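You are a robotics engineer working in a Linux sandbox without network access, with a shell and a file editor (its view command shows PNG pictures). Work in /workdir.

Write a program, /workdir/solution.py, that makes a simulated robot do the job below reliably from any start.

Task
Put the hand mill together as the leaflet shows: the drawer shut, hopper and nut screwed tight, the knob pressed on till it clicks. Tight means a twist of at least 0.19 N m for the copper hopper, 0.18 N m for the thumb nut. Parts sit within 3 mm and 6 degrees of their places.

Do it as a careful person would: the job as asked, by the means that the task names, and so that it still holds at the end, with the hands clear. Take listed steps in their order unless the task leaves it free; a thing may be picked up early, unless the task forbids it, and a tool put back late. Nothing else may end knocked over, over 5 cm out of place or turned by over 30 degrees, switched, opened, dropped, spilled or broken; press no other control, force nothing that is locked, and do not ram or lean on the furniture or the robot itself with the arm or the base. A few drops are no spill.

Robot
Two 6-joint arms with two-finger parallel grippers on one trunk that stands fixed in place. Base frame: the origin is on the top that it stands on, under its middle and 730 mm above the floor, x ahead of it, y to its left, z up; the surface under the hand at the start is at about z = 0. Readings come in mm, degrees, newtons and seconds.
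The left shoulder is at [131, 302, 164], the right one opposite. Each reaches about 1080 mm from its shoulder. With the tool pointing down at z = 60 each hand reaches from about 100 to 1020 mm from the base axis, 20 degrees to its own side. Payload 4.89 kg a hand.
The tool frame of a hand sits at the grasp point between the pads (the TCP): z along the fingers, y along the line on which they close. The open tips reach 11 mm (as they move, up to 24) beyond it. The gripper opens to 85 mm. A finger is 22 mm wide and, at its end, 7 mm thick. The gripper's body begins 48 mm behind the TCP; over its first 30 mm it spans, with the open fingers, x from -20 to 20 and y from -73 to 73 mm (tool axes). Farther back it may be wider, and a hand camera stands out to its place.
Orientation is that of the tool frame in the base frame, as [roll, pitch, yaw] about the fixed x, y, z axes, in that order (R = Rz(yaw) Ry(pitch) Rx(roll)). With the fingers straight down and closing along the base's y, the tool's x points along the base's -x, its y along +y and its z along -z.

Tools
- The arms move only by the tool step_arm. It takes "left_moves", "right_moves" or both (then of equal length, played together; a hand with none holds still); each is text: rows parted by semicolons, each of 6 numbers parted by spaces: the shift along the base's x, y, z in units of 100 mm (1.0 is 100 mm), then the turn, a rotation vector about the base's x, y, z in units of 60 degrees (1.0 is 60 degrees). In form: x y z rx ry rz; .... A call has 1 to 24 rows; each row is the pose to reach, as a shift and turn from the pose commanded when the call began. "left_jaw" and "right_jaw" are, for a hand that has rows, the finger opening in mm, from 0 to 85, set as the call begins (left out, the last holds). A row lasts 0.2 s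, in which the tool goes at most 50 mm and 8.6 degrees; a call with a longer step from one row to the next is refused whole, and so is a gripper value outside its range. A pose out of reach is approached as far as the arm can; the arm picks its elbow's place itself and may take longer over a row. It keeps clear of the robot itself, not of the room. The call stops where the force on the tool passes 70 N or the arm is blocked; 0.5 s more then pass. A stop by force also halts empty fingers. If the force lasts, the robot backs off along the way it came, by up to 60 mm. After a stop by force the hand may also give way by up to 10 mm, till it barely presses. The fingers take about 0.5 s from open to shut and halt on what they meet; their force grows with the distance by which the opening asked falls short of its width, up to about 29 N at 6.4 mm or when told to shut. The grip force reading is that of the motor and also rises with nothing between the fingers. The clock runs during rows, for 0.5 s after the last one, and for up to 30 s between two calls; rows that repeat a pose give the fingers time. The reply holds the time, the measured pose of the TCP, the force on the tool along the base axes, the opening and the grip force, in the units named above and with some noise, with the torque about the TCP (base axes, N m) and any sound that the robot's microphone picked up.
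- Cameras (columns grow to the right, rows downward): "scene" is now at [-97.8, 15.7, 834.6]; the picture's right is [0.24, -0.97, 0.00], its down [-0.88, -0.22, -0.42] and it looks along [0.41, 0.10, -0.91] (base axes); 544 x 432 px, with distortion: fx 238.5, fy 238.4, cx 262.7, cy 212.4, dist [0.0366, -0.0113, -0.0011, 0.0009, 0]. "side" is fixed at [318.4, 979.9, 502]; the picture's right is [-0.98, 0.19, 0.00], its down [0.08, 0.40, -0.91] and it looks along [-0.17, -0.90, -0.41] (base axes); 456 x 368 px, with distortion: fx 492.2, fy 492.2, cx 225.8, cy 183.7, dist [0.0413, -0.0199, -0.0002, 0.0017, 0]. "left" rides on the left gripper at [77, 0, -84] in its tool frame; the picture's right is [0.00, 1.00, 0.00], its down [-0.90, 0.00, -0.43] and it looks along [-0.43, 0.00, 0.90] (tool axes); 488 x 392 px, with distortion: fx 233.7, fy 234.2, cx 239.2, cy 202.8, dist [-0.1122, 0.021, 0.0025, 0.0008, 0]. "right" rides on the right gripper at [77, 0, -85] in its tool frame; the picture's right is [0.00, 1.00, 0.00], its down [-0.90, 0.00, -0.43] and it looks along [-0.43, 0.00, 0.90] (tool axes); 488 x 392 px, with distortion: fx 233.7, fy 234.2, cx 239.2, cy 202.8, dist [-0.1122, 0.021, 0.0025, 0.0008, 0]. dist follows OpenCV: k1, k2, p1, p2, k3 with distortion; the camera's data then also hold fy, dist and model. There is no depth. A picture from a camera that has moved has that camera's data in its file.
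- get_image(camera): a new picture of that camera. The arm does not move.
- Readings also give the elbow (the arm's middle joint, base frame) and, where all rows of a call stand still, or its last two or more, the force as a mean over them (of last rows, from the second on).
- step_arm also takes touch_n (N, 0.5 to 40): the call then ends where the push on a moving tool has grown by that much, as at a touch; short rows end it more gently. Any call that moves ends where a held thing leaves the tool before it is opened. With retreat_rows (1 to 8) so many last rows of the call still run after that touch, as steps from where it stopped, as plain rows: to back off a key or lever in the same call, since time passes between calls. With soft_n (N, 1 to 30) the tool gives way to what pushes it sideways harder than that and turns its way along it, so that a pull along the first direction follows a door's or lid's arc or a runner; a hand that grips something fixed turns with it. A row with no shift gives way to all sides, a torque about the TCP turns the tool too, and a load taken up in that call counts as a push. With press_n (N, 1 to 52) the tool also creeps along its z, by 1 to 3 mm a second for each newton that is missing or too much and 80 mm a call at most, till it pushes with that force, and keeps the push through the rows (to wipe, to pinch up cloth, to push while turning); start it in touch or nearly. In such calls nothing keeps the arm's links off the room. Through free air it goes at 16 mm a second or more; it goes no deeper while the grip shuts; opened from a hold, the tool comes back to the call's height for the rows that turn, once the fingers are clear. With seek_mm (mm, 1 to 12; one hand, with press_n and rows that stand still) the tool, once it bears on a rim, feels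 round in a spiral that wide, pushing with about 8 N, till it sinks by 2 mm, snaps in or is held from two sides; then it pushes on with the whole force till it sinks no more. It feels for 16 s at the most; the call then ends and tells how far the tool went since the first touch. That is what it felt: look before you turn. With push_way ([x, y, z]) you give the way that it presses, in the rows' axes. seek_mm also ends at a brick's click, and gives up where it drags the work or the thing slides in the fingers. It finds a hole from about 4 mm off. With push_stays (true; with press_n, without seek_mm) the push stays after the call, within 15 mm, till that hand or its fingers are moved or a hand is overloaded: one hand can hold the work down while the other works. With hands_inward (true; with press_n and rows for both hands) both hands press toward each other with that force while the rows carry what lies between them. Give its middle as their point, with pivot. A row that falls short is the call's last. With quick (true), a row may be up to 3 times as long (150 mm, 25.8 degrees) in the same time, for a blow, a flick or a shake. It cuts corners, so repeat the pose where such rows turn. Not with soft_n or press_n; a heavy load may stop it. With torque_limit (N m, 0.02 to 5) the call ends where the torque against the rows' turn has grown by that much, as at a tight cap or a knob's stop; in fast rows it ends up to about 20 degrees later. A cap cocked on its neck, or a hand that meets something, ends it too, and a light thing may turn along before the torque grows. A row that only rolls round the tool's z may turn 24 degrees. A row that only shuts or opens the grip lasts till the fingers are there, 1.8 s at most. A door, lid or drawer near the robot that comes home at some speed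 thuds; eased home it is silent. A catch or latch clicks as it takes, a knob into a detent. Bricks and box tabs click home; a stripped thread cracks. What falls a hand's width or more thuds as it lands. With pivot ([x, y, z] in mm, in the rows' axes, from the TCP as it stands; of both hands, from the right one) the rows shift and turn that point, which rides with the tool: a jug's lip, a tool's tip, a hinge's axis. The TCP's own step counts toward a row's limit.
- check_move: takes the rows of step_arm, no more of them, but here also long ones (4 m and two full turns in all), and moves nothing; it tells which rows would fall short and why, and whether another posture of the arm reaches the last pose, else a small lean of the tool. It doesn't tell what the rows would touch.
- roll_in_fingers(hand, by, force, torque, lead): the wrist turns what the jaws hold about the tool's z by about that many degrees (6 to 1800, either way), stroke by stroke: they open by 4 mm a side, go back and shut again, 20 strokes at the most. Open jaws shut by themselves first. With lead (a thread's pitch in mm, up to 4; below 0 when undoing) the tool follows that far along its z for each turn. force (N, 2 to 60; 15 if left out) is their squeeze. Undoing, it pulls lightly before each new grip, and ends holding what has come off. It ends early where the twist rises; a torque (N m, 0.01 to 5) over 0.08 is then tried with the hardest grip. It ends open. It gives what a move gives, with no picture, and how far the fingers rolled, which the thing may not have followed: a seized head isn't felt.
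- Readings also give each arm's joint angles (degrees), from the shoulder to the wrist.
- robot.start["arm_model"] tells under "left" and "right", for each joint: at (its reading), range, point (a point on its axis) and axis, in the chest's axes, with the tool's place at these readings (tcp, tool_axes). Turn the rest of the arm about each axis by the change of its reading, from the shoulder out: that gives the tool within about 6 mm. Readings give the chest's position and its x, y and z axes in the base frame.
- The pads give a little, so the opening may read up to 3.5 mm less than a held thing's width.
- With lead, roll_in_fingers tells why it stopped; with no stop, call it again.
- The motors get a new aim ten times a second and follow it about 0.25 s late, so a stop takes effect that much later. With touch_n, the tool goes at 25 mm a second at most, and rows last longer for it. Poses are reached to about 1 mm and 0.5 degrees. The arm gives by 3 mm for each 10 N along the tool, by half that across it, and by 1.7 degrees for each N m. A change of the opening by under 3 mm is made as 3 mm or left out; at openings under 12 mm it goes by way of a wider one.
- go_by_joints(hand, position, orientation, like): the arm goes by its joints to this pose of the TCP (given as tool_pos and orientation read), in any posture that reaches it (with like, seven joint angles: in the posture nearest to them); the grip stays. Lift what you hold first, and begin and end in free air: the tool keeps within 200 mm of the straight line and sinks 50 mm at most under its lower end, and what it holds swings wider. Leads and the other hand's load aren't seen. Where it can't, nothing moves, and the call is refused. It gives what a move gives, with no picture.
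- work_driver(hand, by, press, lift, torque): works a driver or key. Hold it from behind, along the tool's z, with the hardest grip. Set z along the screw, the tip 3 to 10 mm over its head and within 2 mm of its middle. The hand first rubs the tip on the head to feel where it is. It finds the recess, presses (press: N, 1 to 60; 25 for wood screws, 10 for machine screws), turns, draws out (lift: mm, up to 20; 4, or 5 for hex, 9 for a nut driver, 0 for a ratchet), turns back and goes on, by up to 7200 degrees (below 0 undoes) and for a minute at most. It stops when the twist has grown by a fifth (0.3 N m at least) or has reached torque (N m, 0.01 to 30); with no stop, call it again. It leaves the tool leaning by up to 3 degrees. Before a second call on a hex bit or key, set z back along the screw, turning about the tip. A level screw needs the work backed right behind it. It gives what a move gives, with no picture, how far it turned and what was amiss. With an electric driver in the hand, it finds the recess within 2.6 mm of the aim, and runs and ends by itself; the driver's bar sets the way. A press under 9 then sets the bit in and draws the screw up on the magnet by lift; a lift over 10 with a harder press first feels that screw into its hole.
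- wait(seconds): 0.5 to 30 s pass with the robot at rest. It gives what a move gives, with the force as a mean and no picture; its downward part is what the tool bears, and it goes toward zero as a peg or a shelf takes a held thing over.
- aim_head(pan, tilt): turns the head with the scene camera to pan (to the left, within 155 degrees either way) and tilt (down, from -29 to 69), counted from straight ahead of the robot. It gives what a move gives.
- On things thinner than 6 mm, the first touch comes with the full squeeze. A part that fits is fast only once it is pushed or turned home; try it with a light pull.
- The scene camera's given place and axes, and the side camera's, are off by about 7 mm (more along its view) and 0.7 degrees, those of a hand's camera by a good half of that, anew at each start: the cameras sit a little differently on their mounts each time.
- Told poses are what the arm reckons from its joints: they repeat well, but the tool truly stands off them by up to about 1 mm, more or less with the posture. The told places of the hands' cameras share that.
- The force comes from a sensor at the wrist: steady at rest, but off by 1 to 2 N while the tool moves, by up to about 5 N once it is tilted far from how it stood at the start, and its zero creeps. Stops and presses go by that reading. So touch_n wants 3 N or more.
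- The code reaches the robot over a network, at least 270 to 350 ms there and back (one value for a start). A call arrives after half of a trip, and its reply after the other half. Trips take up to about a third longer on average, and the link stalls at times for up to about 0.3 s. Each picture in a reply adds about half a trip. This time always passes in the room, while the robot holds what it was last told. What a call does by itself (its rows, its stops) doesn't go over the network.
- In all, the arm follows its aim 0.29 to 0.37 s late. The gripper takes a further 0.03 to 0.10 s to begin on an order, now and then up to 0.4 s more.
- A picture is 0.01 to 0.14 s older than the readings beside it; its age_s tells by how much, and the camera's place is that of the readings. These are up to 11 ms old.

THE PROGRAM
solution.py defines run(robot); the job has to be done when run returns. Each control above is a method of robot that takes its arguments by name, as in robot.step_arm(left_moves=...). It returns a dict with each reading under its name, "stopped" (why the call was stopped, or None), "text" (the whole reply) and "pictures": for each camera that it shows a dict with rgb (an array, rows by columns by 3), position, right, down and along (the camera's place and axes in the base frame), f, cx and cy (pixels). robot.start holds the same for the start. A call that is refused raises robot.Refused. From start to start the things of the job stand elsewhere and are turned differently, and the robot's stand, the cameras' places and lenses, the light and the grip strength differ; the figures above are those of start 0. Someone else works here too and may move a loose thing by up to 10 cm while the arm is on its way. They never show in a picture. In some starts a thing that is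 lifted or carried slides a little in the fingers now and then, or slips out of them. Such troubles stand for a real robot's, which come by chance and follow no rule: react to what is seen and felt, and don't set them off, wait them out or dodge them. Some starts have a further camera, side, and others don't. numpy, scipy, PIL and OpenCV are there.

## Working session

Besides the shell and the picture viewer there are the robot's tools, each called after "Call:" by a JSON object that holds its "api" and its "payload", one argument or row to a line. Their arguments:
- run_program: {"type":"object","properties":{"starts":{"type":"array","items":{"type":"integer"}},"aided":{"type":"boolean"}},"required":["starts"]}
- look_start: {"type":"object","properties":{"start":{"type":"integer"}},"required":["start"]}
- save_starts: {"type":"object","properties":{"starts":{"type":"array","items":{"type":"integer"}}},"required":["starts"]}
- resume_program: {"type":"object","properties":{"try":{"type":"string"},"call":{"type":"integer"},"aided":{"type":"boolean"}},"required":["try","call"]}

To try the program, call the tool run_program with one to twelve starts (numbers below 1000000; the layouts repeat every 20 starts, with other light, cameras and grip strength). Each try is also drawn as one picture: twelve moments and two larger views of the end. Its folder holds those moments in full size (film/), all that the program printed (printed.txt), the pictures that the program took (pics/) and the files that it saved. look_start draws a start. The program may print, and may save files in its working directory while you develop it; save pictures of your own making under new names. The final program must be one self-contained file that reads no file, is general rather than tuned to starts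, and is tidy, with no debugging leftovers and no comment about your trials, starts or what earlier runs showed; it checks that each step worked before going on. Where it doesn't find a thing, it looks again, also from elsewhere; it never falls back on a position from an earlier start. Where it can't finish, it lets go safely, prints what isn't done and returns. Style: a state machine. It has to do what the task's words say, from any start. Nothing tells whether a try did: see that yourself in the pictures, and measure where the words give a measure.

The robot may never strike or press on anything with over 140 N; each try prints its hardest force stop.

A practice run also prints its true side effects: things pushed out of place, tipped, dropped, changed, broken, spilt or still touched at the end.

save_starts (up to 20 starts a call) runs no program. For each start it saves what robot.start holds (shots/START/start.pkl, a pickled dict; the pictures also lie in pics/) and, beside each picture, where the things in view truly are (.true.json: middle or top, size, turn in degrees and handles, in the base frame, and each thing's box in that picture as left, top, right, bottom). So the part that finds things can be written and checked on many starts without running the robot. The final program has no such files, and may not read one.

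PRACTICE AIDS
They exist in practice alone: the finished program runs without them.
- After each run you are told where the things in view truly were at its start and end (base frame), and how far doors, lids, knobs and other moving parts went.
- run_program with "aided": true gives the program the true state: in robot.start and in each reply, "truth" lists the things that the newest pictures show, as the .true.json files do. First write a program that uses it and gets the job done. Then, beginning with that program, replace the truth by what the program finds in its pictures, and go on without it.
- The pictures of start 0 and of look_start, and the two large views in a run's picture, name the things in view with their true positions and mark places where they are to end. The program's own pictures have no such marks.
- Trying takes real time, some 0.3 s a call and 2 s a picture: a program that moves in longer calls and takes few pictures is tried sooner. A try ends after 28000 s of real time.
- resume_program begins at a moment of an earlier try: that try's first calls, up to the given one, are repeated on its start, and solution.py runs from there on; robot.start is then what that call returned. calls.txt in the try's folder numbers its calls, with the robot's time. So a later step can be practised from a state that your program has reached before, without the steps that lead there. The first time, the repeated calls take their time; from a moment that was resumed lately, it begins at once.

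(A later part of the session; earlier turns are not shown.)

View /workdir/runs/068_start171/film.png

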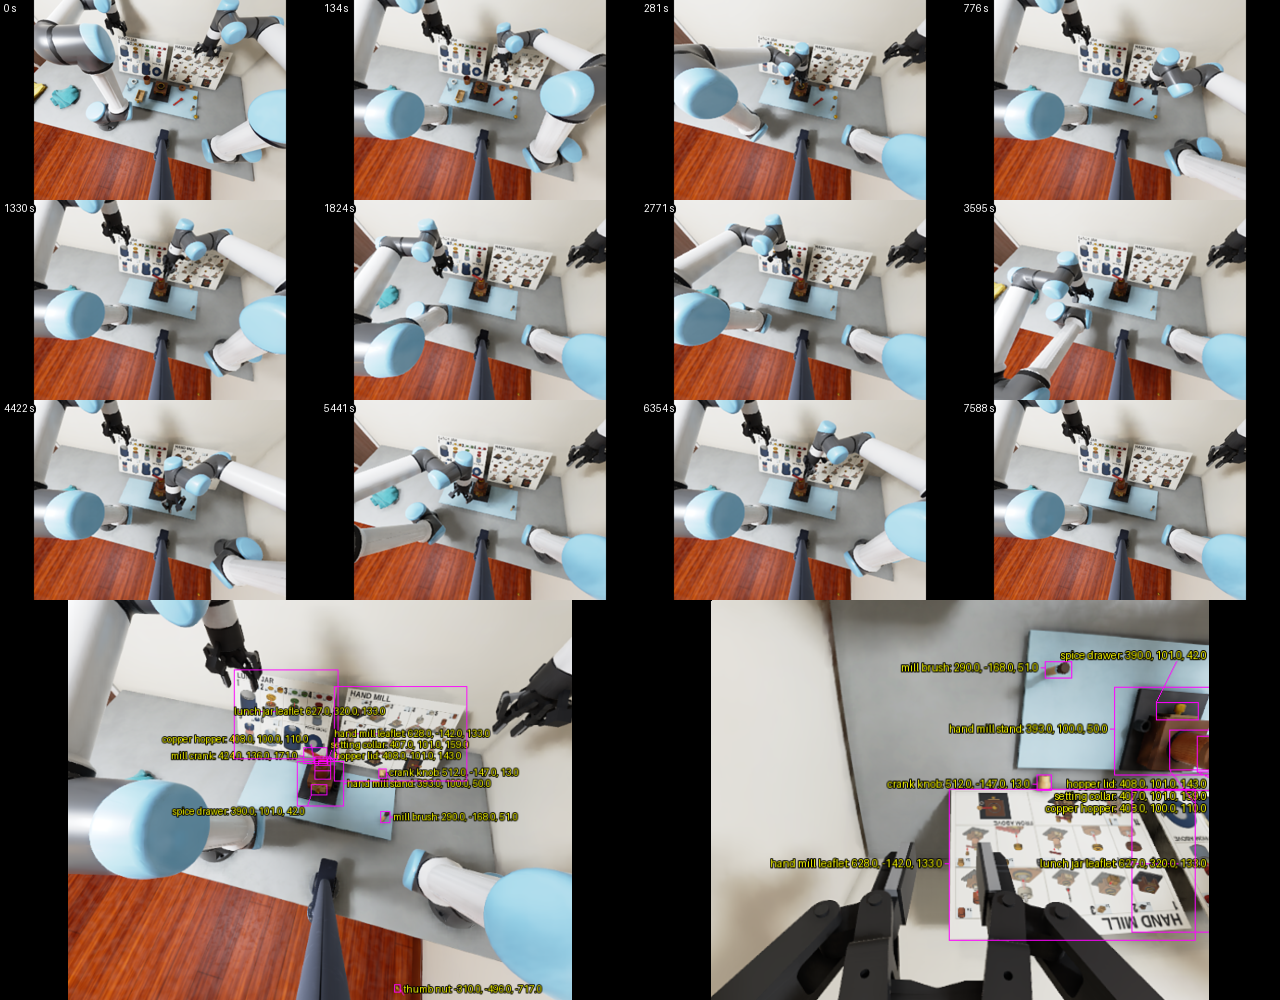

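```bash
cd /workdir; md5sum solution.py dev/sol_v4.py.txt; wc -l solution.py src/*; ls; ls dev
```

```text
2d78e4c75ba1e205416e00217ea88f56  solution.py
2d78e4c75ba1e205416e00217ea88f56  dev/sol_v4.py.txt
  2856 solution.py
   106 src/10_geometry.py
   210 src/20_shapes.py
   105 src/25_parts.py
   161 src/30_robot.py
   284 src/40_vision.py
   277 src/45_search.py
   295 src/50_motion.py
   350 src/55_bench.py
   437 src/60_grasps.py
   345 src/70_hands.py
   266 src/80_job.py
  5692 total
dev
go
pics
runs
shots
solution.py
src
start0
tt.py
aid.py
ba.py
base.py
build.py
c1.pkl
c2.pkl
const9.py
data.py
drop.py
dry.py
ed.py
endcheck.py
exp.py
eyes.py
fake.py
feat.pkl
flip.py
geo.py
late.py
ld.py
lg.sh
lint.py
load.py
log.txt
m9.pkl
m9_1.6.pkl
m9_1.pkl
mix.py
mk.py
mont.py
o1
o2
probe.py
probe2.py
pv.py
rests.py
scenes1.pkl
scenes2.pkl
scenes9.pkl
sf.py
shapefit.py
sol_v1.py.txt
sol_v2.py.txt
sol_v3.py.txt
sol_v4.py.txt
spy.py
src_v1
st.py
store.pkl
store_old.pkl
stress.py
stress2.py
t1.py
t10.py
t11.py
t12.py
t13.py
t14.py
t15.py
t16.py
t17.py
t18.py
t19.py
t1b.py
t2.py
t20.py
t21.py
t22.py
t23.py
t24.py
t25.py
t26.py
t27.py
t3.py
t30.py
t31.py
t32.py
t33.py
t34.py
t35.py
t36.py
t37.py
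t38.py
t39.py
t4.py
t40.py
t41.py
t42.py
t43.py
t44.py
t45.py
t46.py
t47.py
t48.py
t49.py
t5.py
t50.py
t51.py
t52.py
t53.py
t55.py
t56.py
t57.py
t58.py
t59.py
t6.py
t60.py
t61.py
t62.py
t7.py
t70.py
t71.py
t72.py
t73.py
t74.py
t75.py
t76.py
t77.py
t78.py
t79.py
t8.py
t9.py
timing.py
why.py
x1.py
x2.py
```

```bash
cd /workdir; cat src/80_job.py
```

```text
# ======================================================================================
# The job, as a state machine. Each state does one step, checks it and names the next state.
# ======================================================================================

class State(enum.Enum):
    SURVEY = 'find everything'
    CHOOSE = 'choose the next step'
    FIND = 'find the {}'
    TAKE = 'take the {}'
    NUDGE = 'nudge the {} into reach'
    SET = 'set the {} down'
    CHECK = 'put the {} in'
    SHUT = 'shut the {}'
    SCREW = 'screw the {} tight'
    TIGHTEN = 'screw the {} tight on the held crank'
    AIM = 'turn the {} to its place'
    PRESS = 'press the {} on till it clicks'
    INSPECT = 'look the mill over'
    RECOVER = 'get clear after a hitch'
    LEAVE = 'take the hands away'
    END = 'end'


class Job:
    TORQUES = {'hopper': 0.26, 'nut': 0.25}   # N m, well over what counts as tight
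    AFTER = {'drawer': [(State.SHUT, 'drawer')], 'hopper': [(State.SCREW, 'hopper')],
             'nut': [(State.TIGHTEN, 'nut'), (State.AIM, 'crank')], 'knob': [(State.PRESS, 'knob')]}
    SLACK = {'drawer': 12, 'crank': 6.5}      # how far from where it was let go a part may be seen, if not 3 mm
    HOME = 2.2                                # how far from its seat a part may be seen when it is home
    PATIENCE = 24                             # tries for one step

    def __init__(self, robot):
        self.rig = Rig(robot)
        self.bench = Bench(self.rig)
        self.planner = Planner(self.bench)
        self.hands = Hands(self.bench, self.planner)
        self.steps = [(State.SURVEY, None)] + [step for name in PARTS for step in self.steps_of(name)]
        self.steps.append((State.INSPECT, None))
        self.tries = self.hitches = 0   # in the present step
        self.taking = None
        self.sounds = 0   # how many sounds had been heard when the present part was set down

    def steps_of(self, name):
        return [(State.CHECK, name)] + self.AFTER.get(name, [])

    @property
    def part(self):
        return PARTS.get(self.steps[0][1])

    def run(self, state=State.CHOOSE):
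        while state is not State.END:
            try:
                state = getattr(self, state.name.lower())()
            except (Hitch, LookupError, ValueError, cv2.error) as hitch:
                print(f'Hitch: {hitch}' if isinstance(hitch, Hitch) else f'Hitch in the reckoning: {hitch!r}')
                self.hitches += 1
                self.planner.vary()
                state = {State.RECOVER: State.CHOOSE, State.LEAVE: State.END}.get(state, State.RECOVER)
        for state, name in self.steps:
            print('Not done: ' + state.value.format(name))

    def done(self):
        state, name = self.steps.pop(0)
        print('Done: ' + state.value.format(name))
        if name in Bench.FIRM and self.steps[0][1] != name:   # what comes on top is planned on the seat itself
            self.bench.note(PARTS[name], self.bench.seat(PARTS[name]), seated=True)
        self.tries = self.hitches = self.planner.whim = 0
        self.rig.at_ease()
        return State.CHOOSE

    # ---- States ----

    def choose(self):
        self.tries += 1
        if not self.steps or self.tries > self.PATIENCE:
            return State.LEAVE
        if any(arm.load for arm in self.rig.arms):
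            return State.RECOVER
        if self.part is None or self.part.name in self.bench.seated:
            return self.steps[0][0]
        return State.TAKE if all(name in self.rig.things for name in PARTS) else State.FIND

    def survey(self):
        self.bench.survey()
        return self.done()

    def find(self):
        """Parts that were last near the mill are looked for in it first."""
        bench, lost = self.bench, [part for part in PARTS.values() if part.name not in self.rig.things]
        for part in lost:
            due = part is self.part or (State.CHECK, part.name) not in self.steps
            if due and norm(self.rig.last_seen[part] - place_of(bench.seat(part))) < 130 and self.see_in_mill(part):
                return State.CHOOSE
        bench.find(lost)
        return State.CHOOSE

    def take(self):
        bench = self.bench
        self.taking = self.planner.next_move(self.part, self.favourite_spin())
        if self.taking is None:
            self.rig.make_way(bench.middle(self.part.name))
            if self.part.name not in bench.seated and bench.study(self.part) and self.rig.leeway > 4:
                return State.NUDGE
            raise Hitch(f'no hand can take the {self.part.name}')
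        arm, part = self.taking.arm, self.taking.load.part
        T = bench.pose(part.name)
        plain = T[2, 2] > 0.99 and not part.blind and bench.ground.bears_flat(part, T)
        if not plain and part.name not in bench.seated and (part, arm) not in bench.studied:
            bench.study(part, arm)
            return State.CHOOSE
        if self.hands.take(self.taking):
            return State.SET
        self.planner.vary()
        return State.CHOOSE

    def nudge(self):
        self.hands.nudge(self.part)
        return State.FIND

    def set(self):
        self.sounds = len(self.rig.heard)
        if self.taking.aside:
            self.hands.set_aside(self.taking.arm, self.taking.aside)
            self.rig.at_ease()
            return State.CHOOSE
        self.hands.set_in(self.taking.arm, self.favourite_spin())
        return State.CHECK

    def check(self):
        part = self.part
        if self.sits_within(part, norm(part.entry[0]) + self.SLACK.get(part.name, 3)):
            return self.done() if self.steps[0][0] is State.CHECK else State.CHOOSE
        if part.name not in self.bench.seated:
            raise Hitch(f'the {part.name} is not in the mill')
        print(f'The {part.name} sits {self.bench.off_seat(part)[0]:.0f} mm off its seat and is set in anew.')
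        self.tries += 1
        return State.TAKE if self.tries < self.PATIENCE else State.LEAVE

    def shut(self):
        self.hands.push_drawer(force=min(4 + 4 * self.tries, 30))
        return self.done() if self.sits_home(self.part) else State.CHOOSE

    def screw(self):
        """A hopper that lies on its seat and yet spins freely is upside down, and has to come out again."""
        part = self.part
        off, tilt = self.bench.off_seat(part)
        if tilt > 90:
            return State.TAKE
        tight = self.hands.screw(part, 16, 2, self.TORQUES['hopper'])
        if not tight and off < self.HOME:
            print('The hopper is upside down and is turned over.')
            self.bench.note(part, part.flipped(self.bench.seat(part)), seated=True)
            return State.TAKE
        return self.after_screwing(tight)

    def tighten(self):
        if not self.planner.holding(self.bench.crank_turn()):
            direction = self.planner.direction_to_hold()
            if direction is None:
                raise Hitch('no hand can hold the crank')
            self.hands.turn_crank(direction)
            return State.CHOOSE
        return self.after_screwing(self.hands.tighten_nut(self.TORQUES['nut']))

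    def aim(self):
        """The knob magnifies any turn of the crank, so it is aimed finely, and less so with each try."""
        if not self.see_in_mill(self.part):
            raise Hitch('the crank is not in the mill')
        if abs(self.bench.crank_turn()) < 0.6 + 0.15 * self.tries:
            return self.done()
        self.hands.turn_crank(0)
        return State.CHOOSE

    def press(self):
        clicked = self.hands.clicked(self.sounds) or self.hands.press_knob()
        return self.done() if self.sits_home(self.part) and clicked else State.CHOOSE

    def inspect(self):
        """Look at the mill from all sides; steps whose result has not held are done again."""
        bench, again = self.bench, []
        arm = self.rig.nearer_first(bench.middle('stand'))[0]
        front = bearing(bench.pose('stand')[:3, 1])
        sides = [(front + yaw, -25) for yaw in (0, 90, 200)]
        views = bench.look_around(bench.middle('stand') + 50 * Z, 260, sides=sides)
        bench.refit_mill(arm, views)
        for name in ('drawer', 'hopper', 'lid', 'crank', 'nut', 'knob', 'brush'):
            if not bench.sight_in_mill(PARTS[name], views) or bench.off_seat(PARTS[name])[0] > 3:
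                print(f'The {name} does not sit as it should.')
                again += self.steps_of(name) if name in ('drawer', 'knob', 'brush') else []
        if abs(bench.crank_turn()) > 1.2:
            again.append((State.AIM, 'crank'))
        self.steps[1:1] = again
        return self.done()

    def recover(self):
        """Put down what is held, bring both hands into free air, and doubt where the things at hand are."""
        bench, taking, self.taking = self.bench, self.taking, None
        for arm in self.rig.arms:
            self.hands.withdraw(arm)
            if arm.load:
                self.hands.set_aside(arm, self.planner.any_goals(arm))
        for part in PARTS.values():
            if part.name not in bench.seated and (self.hitches % 4 == 0 or taking and part is taking.load.part):
                bench.doubt(part)
        for part in [PARTS['crank']] * (self.part is PARTS['knob']) + [self.part]:
            if part and part.name in bench.seated:
                self.see_in_mill(part)
        return State.CHOOSE

    def leave(self):
        for arm in self.rig.arms:
            if arm.load:
                self.hands.feel(arm, shift(0, 0, -arm.pose[2, 3]) @ arm.pose, -Z)
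                self.hands.let_go(arm)
            self.hands.withdraw(arm)
        for arm in self.rig.arms:
            self.rig.travel(arm, arm.home)
        return State.END

    # ---- Helpers ----

    def after_screwing(self, tight):
        """A part whose thread has not caught is set on anew."""
        part = self.part
        if self.sits_home(part) and tight:
            return self.done()
        loose = part.name in self.bench.seated and self.bench.off_seat(part)[0] > norm(part.entry[0]) - 1.5
        return State.TAKE if loose else State.CHOOSE

    def favourite_spin(self):
        """The crank is set on such that it can be held while the nut is screwed."""
        return self.planner.direction_to_hold() if self.part.name == 'crank' else None

    def see_in_mill(self, part, as_expected=lambda: True):
        """Note how a part sits in the mill, or forget it if it is not there; returns whether it is.

        A look from where the hand is will do if it shows what is expected; else there are looks from round about.
        """
        bench = self.bench
        place = carry(bench.pose(part.name) if part.name in bench.seated else bench.seat(part), part.model.middle)
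        arm = min(self.rig.arms, key=lambda arm: norm(place_of(arm.pose) - place))
        if norm(place_of(arm.pose) - place) < 220:
            views = [arm.look()]
            if bench.refit_mill(arm, views) and bench.sight_in_mill(part, views) and as_expected():
                return True
        for sides in (bench.STEEP_SIDES, bench.SIDES):
            views = bench.look_around(place, 210, [arm, self.rig.other(arm)], sides)
            if views and bench.refit_mill(arm, views) and bench.sight_in_mill(part, views):
                return True
        bench.forget(part)
        return False

    def sits_within(self, part, limit):
        """Whether a part is seen to sit straight in the mill, at most this far from its seat."""
        def sits():
            off, tilt = self.bench.off_seat(part)
            return off < limit and tilt < (12 if part.name in ('crank', 'knob') else 6)

        return self.see_in_mill(part, sits) and sits()

    def sits_home(self, part):
        return self.sits_within(part, self.HOME)


def run(robot):
    Job(robot).run()
```

```bash
cd /workdir; cat src/70_hands.py
```

```text
# ======================================================================================
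# Handling: taking, setting in, pushing, screwing and pressing.
# ======================================================================================

class Hands:
    ARRIVED = 3.0   # a part that stops short by less is in
    HOPS = [0 * Z] + [0.8 * heading(a) for a in range(0, 360, 90)] + [1.5 * heading(a) for a in range(45, 405, 60)]

    def __init__(self, bench, planner):
        self.bench, self.rig, self.planner = bench, bench.rig, planner

    # ---- Small moves ----

    def go(self, arm, T, jaw=None):
        self.rig.employ(arm)
        self.rig.travel(arm, T, jaw)

    def enter(self, arm, T):
        """Go straight to a pose among things, stopping at any touch."""
        stop = arm.line(T, pace=6, touch_n=6) or arm.settle(T)
        if stop == OUT_OF_REACH:
            self.rig.shunned.append(arm.pose)
        if stop:
            raise Hitch(f'the {arm.name} hand met something: {stop}')

    def feel(self, arm, T, way, beyond=2.0, force=4):
        """Go slowly along a way to a pose and a little beyond; returns how far short of it the hand stopped."""
        arm.line(shift(way * beyond) @ T, pace=1.5, touch_n=force)
        return float((place_of(T) - place_of(arm.pose)) @ way)

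    def withdraw(self, arm):
        """Bring a hand from among things into free air, and straight up if no better way is known."""
        if self.rig.arm_room(arm, arm.posture)[0] < -2:
            clear = self.planner.way_out(arm, arm.pose, arm.gap, arm.load)
            if clear is None:
                arm.line(shift(0, 0, 70) @ arm.pose @ shift(0, 0, -30 * (not arm.load)), pace=6, touch_n=15)
            else:
                arm.line(clear, pace=12)

    def let_go(self, arm, seated=False):
        load, arm.load = arm.load, None
        self.bench.note(load.part, arm.pose @ load.hold, seated=seated)
        self.planner.near = {load.part.name}
        arm.stay(2, jaw=load.width + Planner.RELEASE)
        self.withdraw(arm)

    # ---- Taking and setting down ----

    def take(self, taking):
        """Grip and lift a part; returns False, with the hand still clear, if the plan proves not to hold."""
        arm, load, bench = taking.arm, taking.load, self.bench
        part, T = load.part, taking.pose
        self.go(arm, taking.clear, taking.opening)
        before = bench.pose(part.name)
        if part.name not in bench.seated and not bench.refit(part, arm.look()):
            return False
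        change = without_spin(part, bench.pose(part.name), before) @ inverse(before)
        moved, turned = apart(change @ T, T)
        T, lifted = change @ T, change @ taking.lifted
        if moved > 4 or turned > 8 or not arm.manages(sampled([T, lifted], 25)):
            return False
        try:
            self.enter(arm, T)
        except Hitch:
            bench.doubt_around(place_of(T), 170)   # a neighbour may have been moved into the way
            raise
        arm.stay(2, jaw=0)
        if not -4 < arm.gap - load.width < 2.5:
            arm.stay(2, jaw=taking.opening)
            raise Hitch(f'the fingers did not close on the {part.name}')
        seated, arm.load = part.name in bench.seated, load
        bench.forget(part)
        stop = arm.line(lifted, pace=10, **({'touch_n': 9} if seated else {}))
        if stop:
            arm.line(T, pace=4, touch_n=4)
            self.let_go(arm, seated)
            raise Hitch(f'the {part.name} could not be lifted: {stop}')
        return True

    def bring(self, arm, goals):
        """Carry the load over the cheapest of the goals that `goals()` gives, true to a last look; returns it."""
        bench, load = self.bench, arm.load
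        for _ in range(4):
            placing = self.planner.placing(arm, load, goals())
            if placing is None:
                break
            goal, clear = placing
            self.go(arm, clear)
            before = goal.path[-1] @ inverse(load.hold)
            self.enter(arm, before)
            view = arm.look()
            bench.refit_load(arm, view)
            if goal.spin is not None:
                if not bench.refit_mill(arm, [view]):
                    continue
                goal.path = bench.entry(load.part, goal.spin)
            moved, turned = apart(goal.path[-1] @ inverse(load.hold), before)
            if moved < 4 and turned < 5:
                return goal
            self.withdraw(arm)
        raise Hitch(f'there is no way to set the {load.part.name} down')

    def set_aside(self, arm, goals):
        """Lower the load at one of the goals till it touches, and let go of it there."""
        down, above, _ = (T @ inverse(arm.load.hold) for T in self.bring(arm, lambda: goals).path)
        if not arm.line(above, pace=4, touch_n=4):
            self.feel(arm, down, -Z, beyond=20)
        self.let_go(arm)

    def set_in(self, arm, favourite=None):
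        """Bring the load into its seat, feeling for the fit, and let go of it there."""
        part = arm.load.part
        goal = self.bring(arm, lambda: self.planner.seat_goals(part, favourite))
        seat, mouth, above = (T @ inverse(arm.load.hold) for T in goal.path)
        way = unit(place_of(seat) - place_of(mouth))
        arm.settle(above)
        try:
            self.enter(arm, mouth)
            for hop in self.HOPS:
                aim = shift(hop) @ seat
                short = (place_of(aim) - place_of(arm.pose)) @ way
                arm.settle(shift(-way * short) @ aim)
                if self.sink(arm, aim, way):
                    return self.let_go(arm, seated=True)
                arm.line(shift(-way * 4) @ arm.pose, pace=4)
            raise Hitch(f'the {part.name} does not go in')
        except Hitch:
            if arm.load:
                arm.line(mouth, pace=4) or arm.line(above, pace=8)
            raise

    def sink(self, arm, aim, way):
        """Feel the load down to its seat, coaxing it wherever it catches; returns whether it got there."""
        name, caught = arm.load.part.name, np.inf
        while (short := self.feel(arm, aim, way, beyond=0 if name == 'drawer' else 8)) > self.ARRIVED:
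            if short > caught - 2 or name == 'knob':
                return False
            caught = short
            if name == 'crank' and short < 13:
                return self.twist(arm, aim)
            arm.stay(3, press_n=10, seek_mm=3, push_way=list(way))
            across = place_of(arm.pose) - place_of(aim)
            aim = shift(across - way * (across @ way)) @ aim
        if short < -6 and name != 'drawer':
            raise Hitch(f'no seat is felt under the {name}')
        return True

    def twist(self, arm, aim):
        """Turn the crank on the spindle's square under a light push till it drops, then turn it back."""
        axis, top = place_of(aim @ arm.load.hold), arm.pose[2, 3]

        def turned(angles):
            return [turn_about(axis, Z * a) @ shift(0, 0, arm.pose[2, 3] - aim[2, 3]) @ aim for a in angles]

        for sense in sorted((1, -1), key=lambda sense: arm.strain(turned([45 * sense])[0]) or 99):
            with self.rig.supposing(crank=None):
                free = [self.planner.stroke_fits(arm, turned(np.arange(0, end, 10) * sense), 22) for end in (55, 105)]
            angle = 0
            while free[0] and abs(angle) < (100 if free[1] else 50) and top - arm.pose[2, 3] < 2.5:
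                arm.follow(turned(angle + sense * np.arange(2.5, 11, 2.5)), press_n=5, push_way=[0, 0, -1])
                angle += 10 * sense
            dropped = top - arm.pose[2, 3] >= 2.5
            if dropped:
                dropped = self.feel(arm, turn_about(axis, Z * angle) @ aim, -Z) < self.ARRIVED
            arm.line(shift(0, 0, 0.5 if dropped else 2) @ arm.pose)
            arm.follow(turned(np.linspace(angle, 0, abs(angle) // 5 + 2)))
            if dropped or free[1]:
                return dropped
        return False

    def nudge(self, part):
        """Lower closed fingers behind or onto a part that no grip reaches, and move them level from there."""
        stance = self.planner.nudging(part)
        if stance is None:
            raise Hitch(f'no hand gets to the {part.name}')
        arm, (start, down, *_), (by, drags) = stance.arm, stance.stroke, stance.choice
        self.go(arm, stance.clear, 0)
        self.enter(arm, start)
        self.bench.forget(part)
        drags |= self.feel(arm, down, -Z, beyond=0) > 1
        poses = [arm.pose] * 3 + sampled([arm.pose, shift(by) @ arm.pose], 4.1)
        arm.follow(poses, **({'press_n': 5, 'push_way': [0, 0, -1]} if drags else {'touch_n': 10}))
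        self.withdraw(arm)

    # ---- Work on the mill with empty hands ----

    def begin(self, plan, gap, *parts):
        """Go to the stance that `plan()` gives and look at the mill and some parts; returns it, planned anew."""
        stance = plan(None)
        for _ in range(3):
            if stance is None:
                break
            arm, first = stance.arm, stance.stroke[0]
            self.go(arm, stance.clear, max(gap, 60))
            view = arm.look()
            if self.bench.refit_mill(arm, [view]):
                for part in parts:
                    seen_all_round = len(self.bench.proof[part]) > 1
                    if not self.bench.sight_in_mill(part, [view]) and not seen_all_round:
                        raise Hitch(f'the {part.name} is not to be seen in the mill')
            stance = plan(stance) or plan(None)
            if stance and stance.arm is arm and max(apart(stance.stroke[0], first)) < 6:
                arm.stay(2, jaw=gap)
                return stance
        raise Hitch('no hand gets to the mill for this step')

    def push_drawer(self, force):
        """Push the drawer home by its knob with closed fingers."""
        bench, drawer = self.bench, PARTS['drawer']

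        def plan(earlier):
            stand, out = bench.pose('stand'), bench.off_seat(drawer)[0]
            contact = place_of(bench.seat(drawer)) + stand[:3, :3] @ (0, drawer.model.low[1] - 11, 15)
            way = stand[:3, 1]
            strokes = [(lean / 8, [pointing(contact - way * back, bearing(way) + yaw, lean * side)
                                   @ shift(0, 0, -fingertip(0)) for back in (out + 10, out / 2, 2)], (yaw, lean))
                       for yaw, side in ((0, 1), (180, -1)) for lean in (0, 15, 30)]
            with self.rig.supposing(drawer=None):
                return self.planner.stance(*same_as(earlier, strokes, 0))

        stance = self.begin(plan, 0, drawer)
        arm, way = stance.arm, bench.pose('stand')[:3, 1]
        self.enter(arm, stance.stroke[0])
        arm.line(shift(-way * 4) @ stance.stroke[-1], pace=4, touch_n=force)
        self.feel(arm, stance.stroke[-1], way, beyond=8, force=force)
        arm.line(shift(-way * 8) @ arm.pose, pace=8)
        bench.note(drawer, bench.seat(drawer), seated=True)
        self.withdraw(arm)

    def roll(self, arm, lead, torque):
        """Screw down what is between the fingers; returns how far it went and whether the twist rose to the torque."""
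        sunk = 0.0
        for _ in range(3):
            reply = self.rig.call('roll_in_fingers', hand=arm.name, by=1000 if lead < 2 else 600, lead=lead,
                                  torque=torque)
            sunk += reply['fingers rolled'] * lead / 360
            if 'rose to the torque' in reply['text']:
                return sunk, True
        return sunk, False

    def over(self, part, bite, arms=None):
        """A plan for fingers on both sides of a part in the mill, with their tips this far under its top."""
        def plan(earlier):
            place = place_of(self.bench.seat(part)) + Z * (self.bench.off_seat(part)[0] + part.model.high[2] - bite)
            yaws = [earlier.choice] if earlier else range(0, 360, 15)
            with self.rig.supposing(**{part.name: None}):
                return self.planner.upright_over(place, part.width + 10, yaws, [earlier.arm] if earlier else arms)
        return plan

    def screw(self, part, bite, lead, torque, arms=None):
        """Screw a part tight; returns whether the twist rose. One that jams high up is backed off again."""
        bench = self.bench
        stance = self.begin(self.over(part, bite, arms), part.width + Planner.RELEASE, part)
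        arm, high = stance.arm, bench.off_seat(part)[0]
        self.enter(arm, stance.stroke[0])
        sunk, tight = self.roll(arm, lead, torque)
        if tight and high - sunk > 3.5:
            back = min(360 * sunk / lead + 180, 1800)
            self.rig.call('roll_in_fingers', hand=arm.name, by=-back, lead=-lead, force=40)
            tight, sunk = False, 0
        bench.note(part, shift(0, 0, max(high - sunk, 0)) @ bench.seat(part), seated=True)
        arm.stay(2, jaw=part.width + Planner.RELEASE)
        self.withdraw(arm)
        return tight

    def tighten_nut(self, torque):
        """One hand forks the crank, so that the spindle can't turn, while the other screws the nut."""
        bench, planner, crank = self.bench, self.planner, PARTS['crank']

        def plan(earlier):
            stances = planner.holding(bench.crank_turn())
            return stances and stances[0]

        hold = self.begin(plan, 34, crank)
        holder = hold.arm
        self.enter(holder, hold.stroke[0])
        holder.stay(2, jaw=18)
        try:
            with holder.stationed(holder.pose):
                self.rig.things['holder'] = gripper(18), holder.pose
                return self.screw(PARTS['nut'], 14, 1, torque, [self.rig.other(holder)])
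        finally:
            del self.rig.things['holder']
            self.withdraw(self.rig.other(holder))
            self.rig.travel(self.rig.other(holder), self.rig.other(holder).home)
            holder.stay(2, jaw=34)
            holder.line(hold.clear, pace=12)

    def turn_crank(self, direction):
        """Fork the crank from above and lead it round toward a direction, by a quarter turn at most."""
        bench, planner, crank = self.bench, self.planner, PARTS['crank']

        def plan(earlier):
            now = bench.crank_turn()
            by = np.clip(wrapped(direction - now), -95, 95)
            angles = now + np.linspace(0, by + np.sign(by), int(abs(by) / 4) + 2)
            strokes = [(lean / 5, [planner.fork(angle, 48, lean, side) for angle in angles], (lean, side))
                       for lean in (0, 15) for side in (1, -1)]
            with self.rig.supposing(crank=None):
                return planner.stance(*same_as(earlier, strokes, 32))

        stance = self.begin(plan, 32, crank)
        arm, stand = stance.arm, bench.pose('stand')
        self.enter(arm, stance.stroke[0])
        arm.stay(2, jaw=16)
        stop = arm.follow(stance.stroke[1:], touch_n=12) or arm.settle(stance.stroke[-1])
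        turned = wrapped(bearing(place_of(inverse(stand) @ arm.pose)) - bench.crank_turn())
        for name in ('crank', 'knob'):
            if name in bench.seated:
                bench.note(PARTS[name], turn_about(place_of(stand), Z * turned) @ bench.pose(name), seated=True)
        arm.stay(2, jaw=32)
        self.withdraw(arm)
        if stop:
            raise Hitch(f'the crank does not turn: {stop}')

    def press_knob(self):
        """Press on the knob with closed fingers, harder and harder; returns whether it clicked."""
        bench, knob = self.bench, PARTS['knob']

        def plan(earlier):
            top = carry(bench.pose('knob'), Z * (knob.model.high[2] + 4))
            yaws = [earlier.choice] if earlier else range(0, 360, 15)
            return self.planner.upright_over(top, 0, yaws, earlier and [earlier.arm])

        stance = self.begin(plan, 0, knob)
        arm, top = stance.arm, stance.stroke[0]
        self.enter(arm, top)
        sounds = len(self.rig.heard)
        if self.feel(arm, shift(0, 0, -4) @ top, -Z, beyond=6) > -5:
            for force in (12, 20, 28, 36, 44, 52):
                if not self.clicked(sounds):
                    arm.stay(8, press_n=force)
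        arm.line(shift(0, 0, 15) @ arm.pose, pace=3)
        self.withdraw(arm)
        return self.clicked(sounds)

    def clicked(self, since):
        return any('snap' in sound or 'click' in sound for sound in self.rig.heard[since:])


def same_as(earlier, strokes, gap):
    """The arguments of a search for a stance that keeps to an earlier one's arm and choice, if there is one."""
    if earlier is None:
        return strokes, gap, None
    return [stroke for stroke in strokes if stroke[2] == earlier.choice], gap, [earlier.arm]
```

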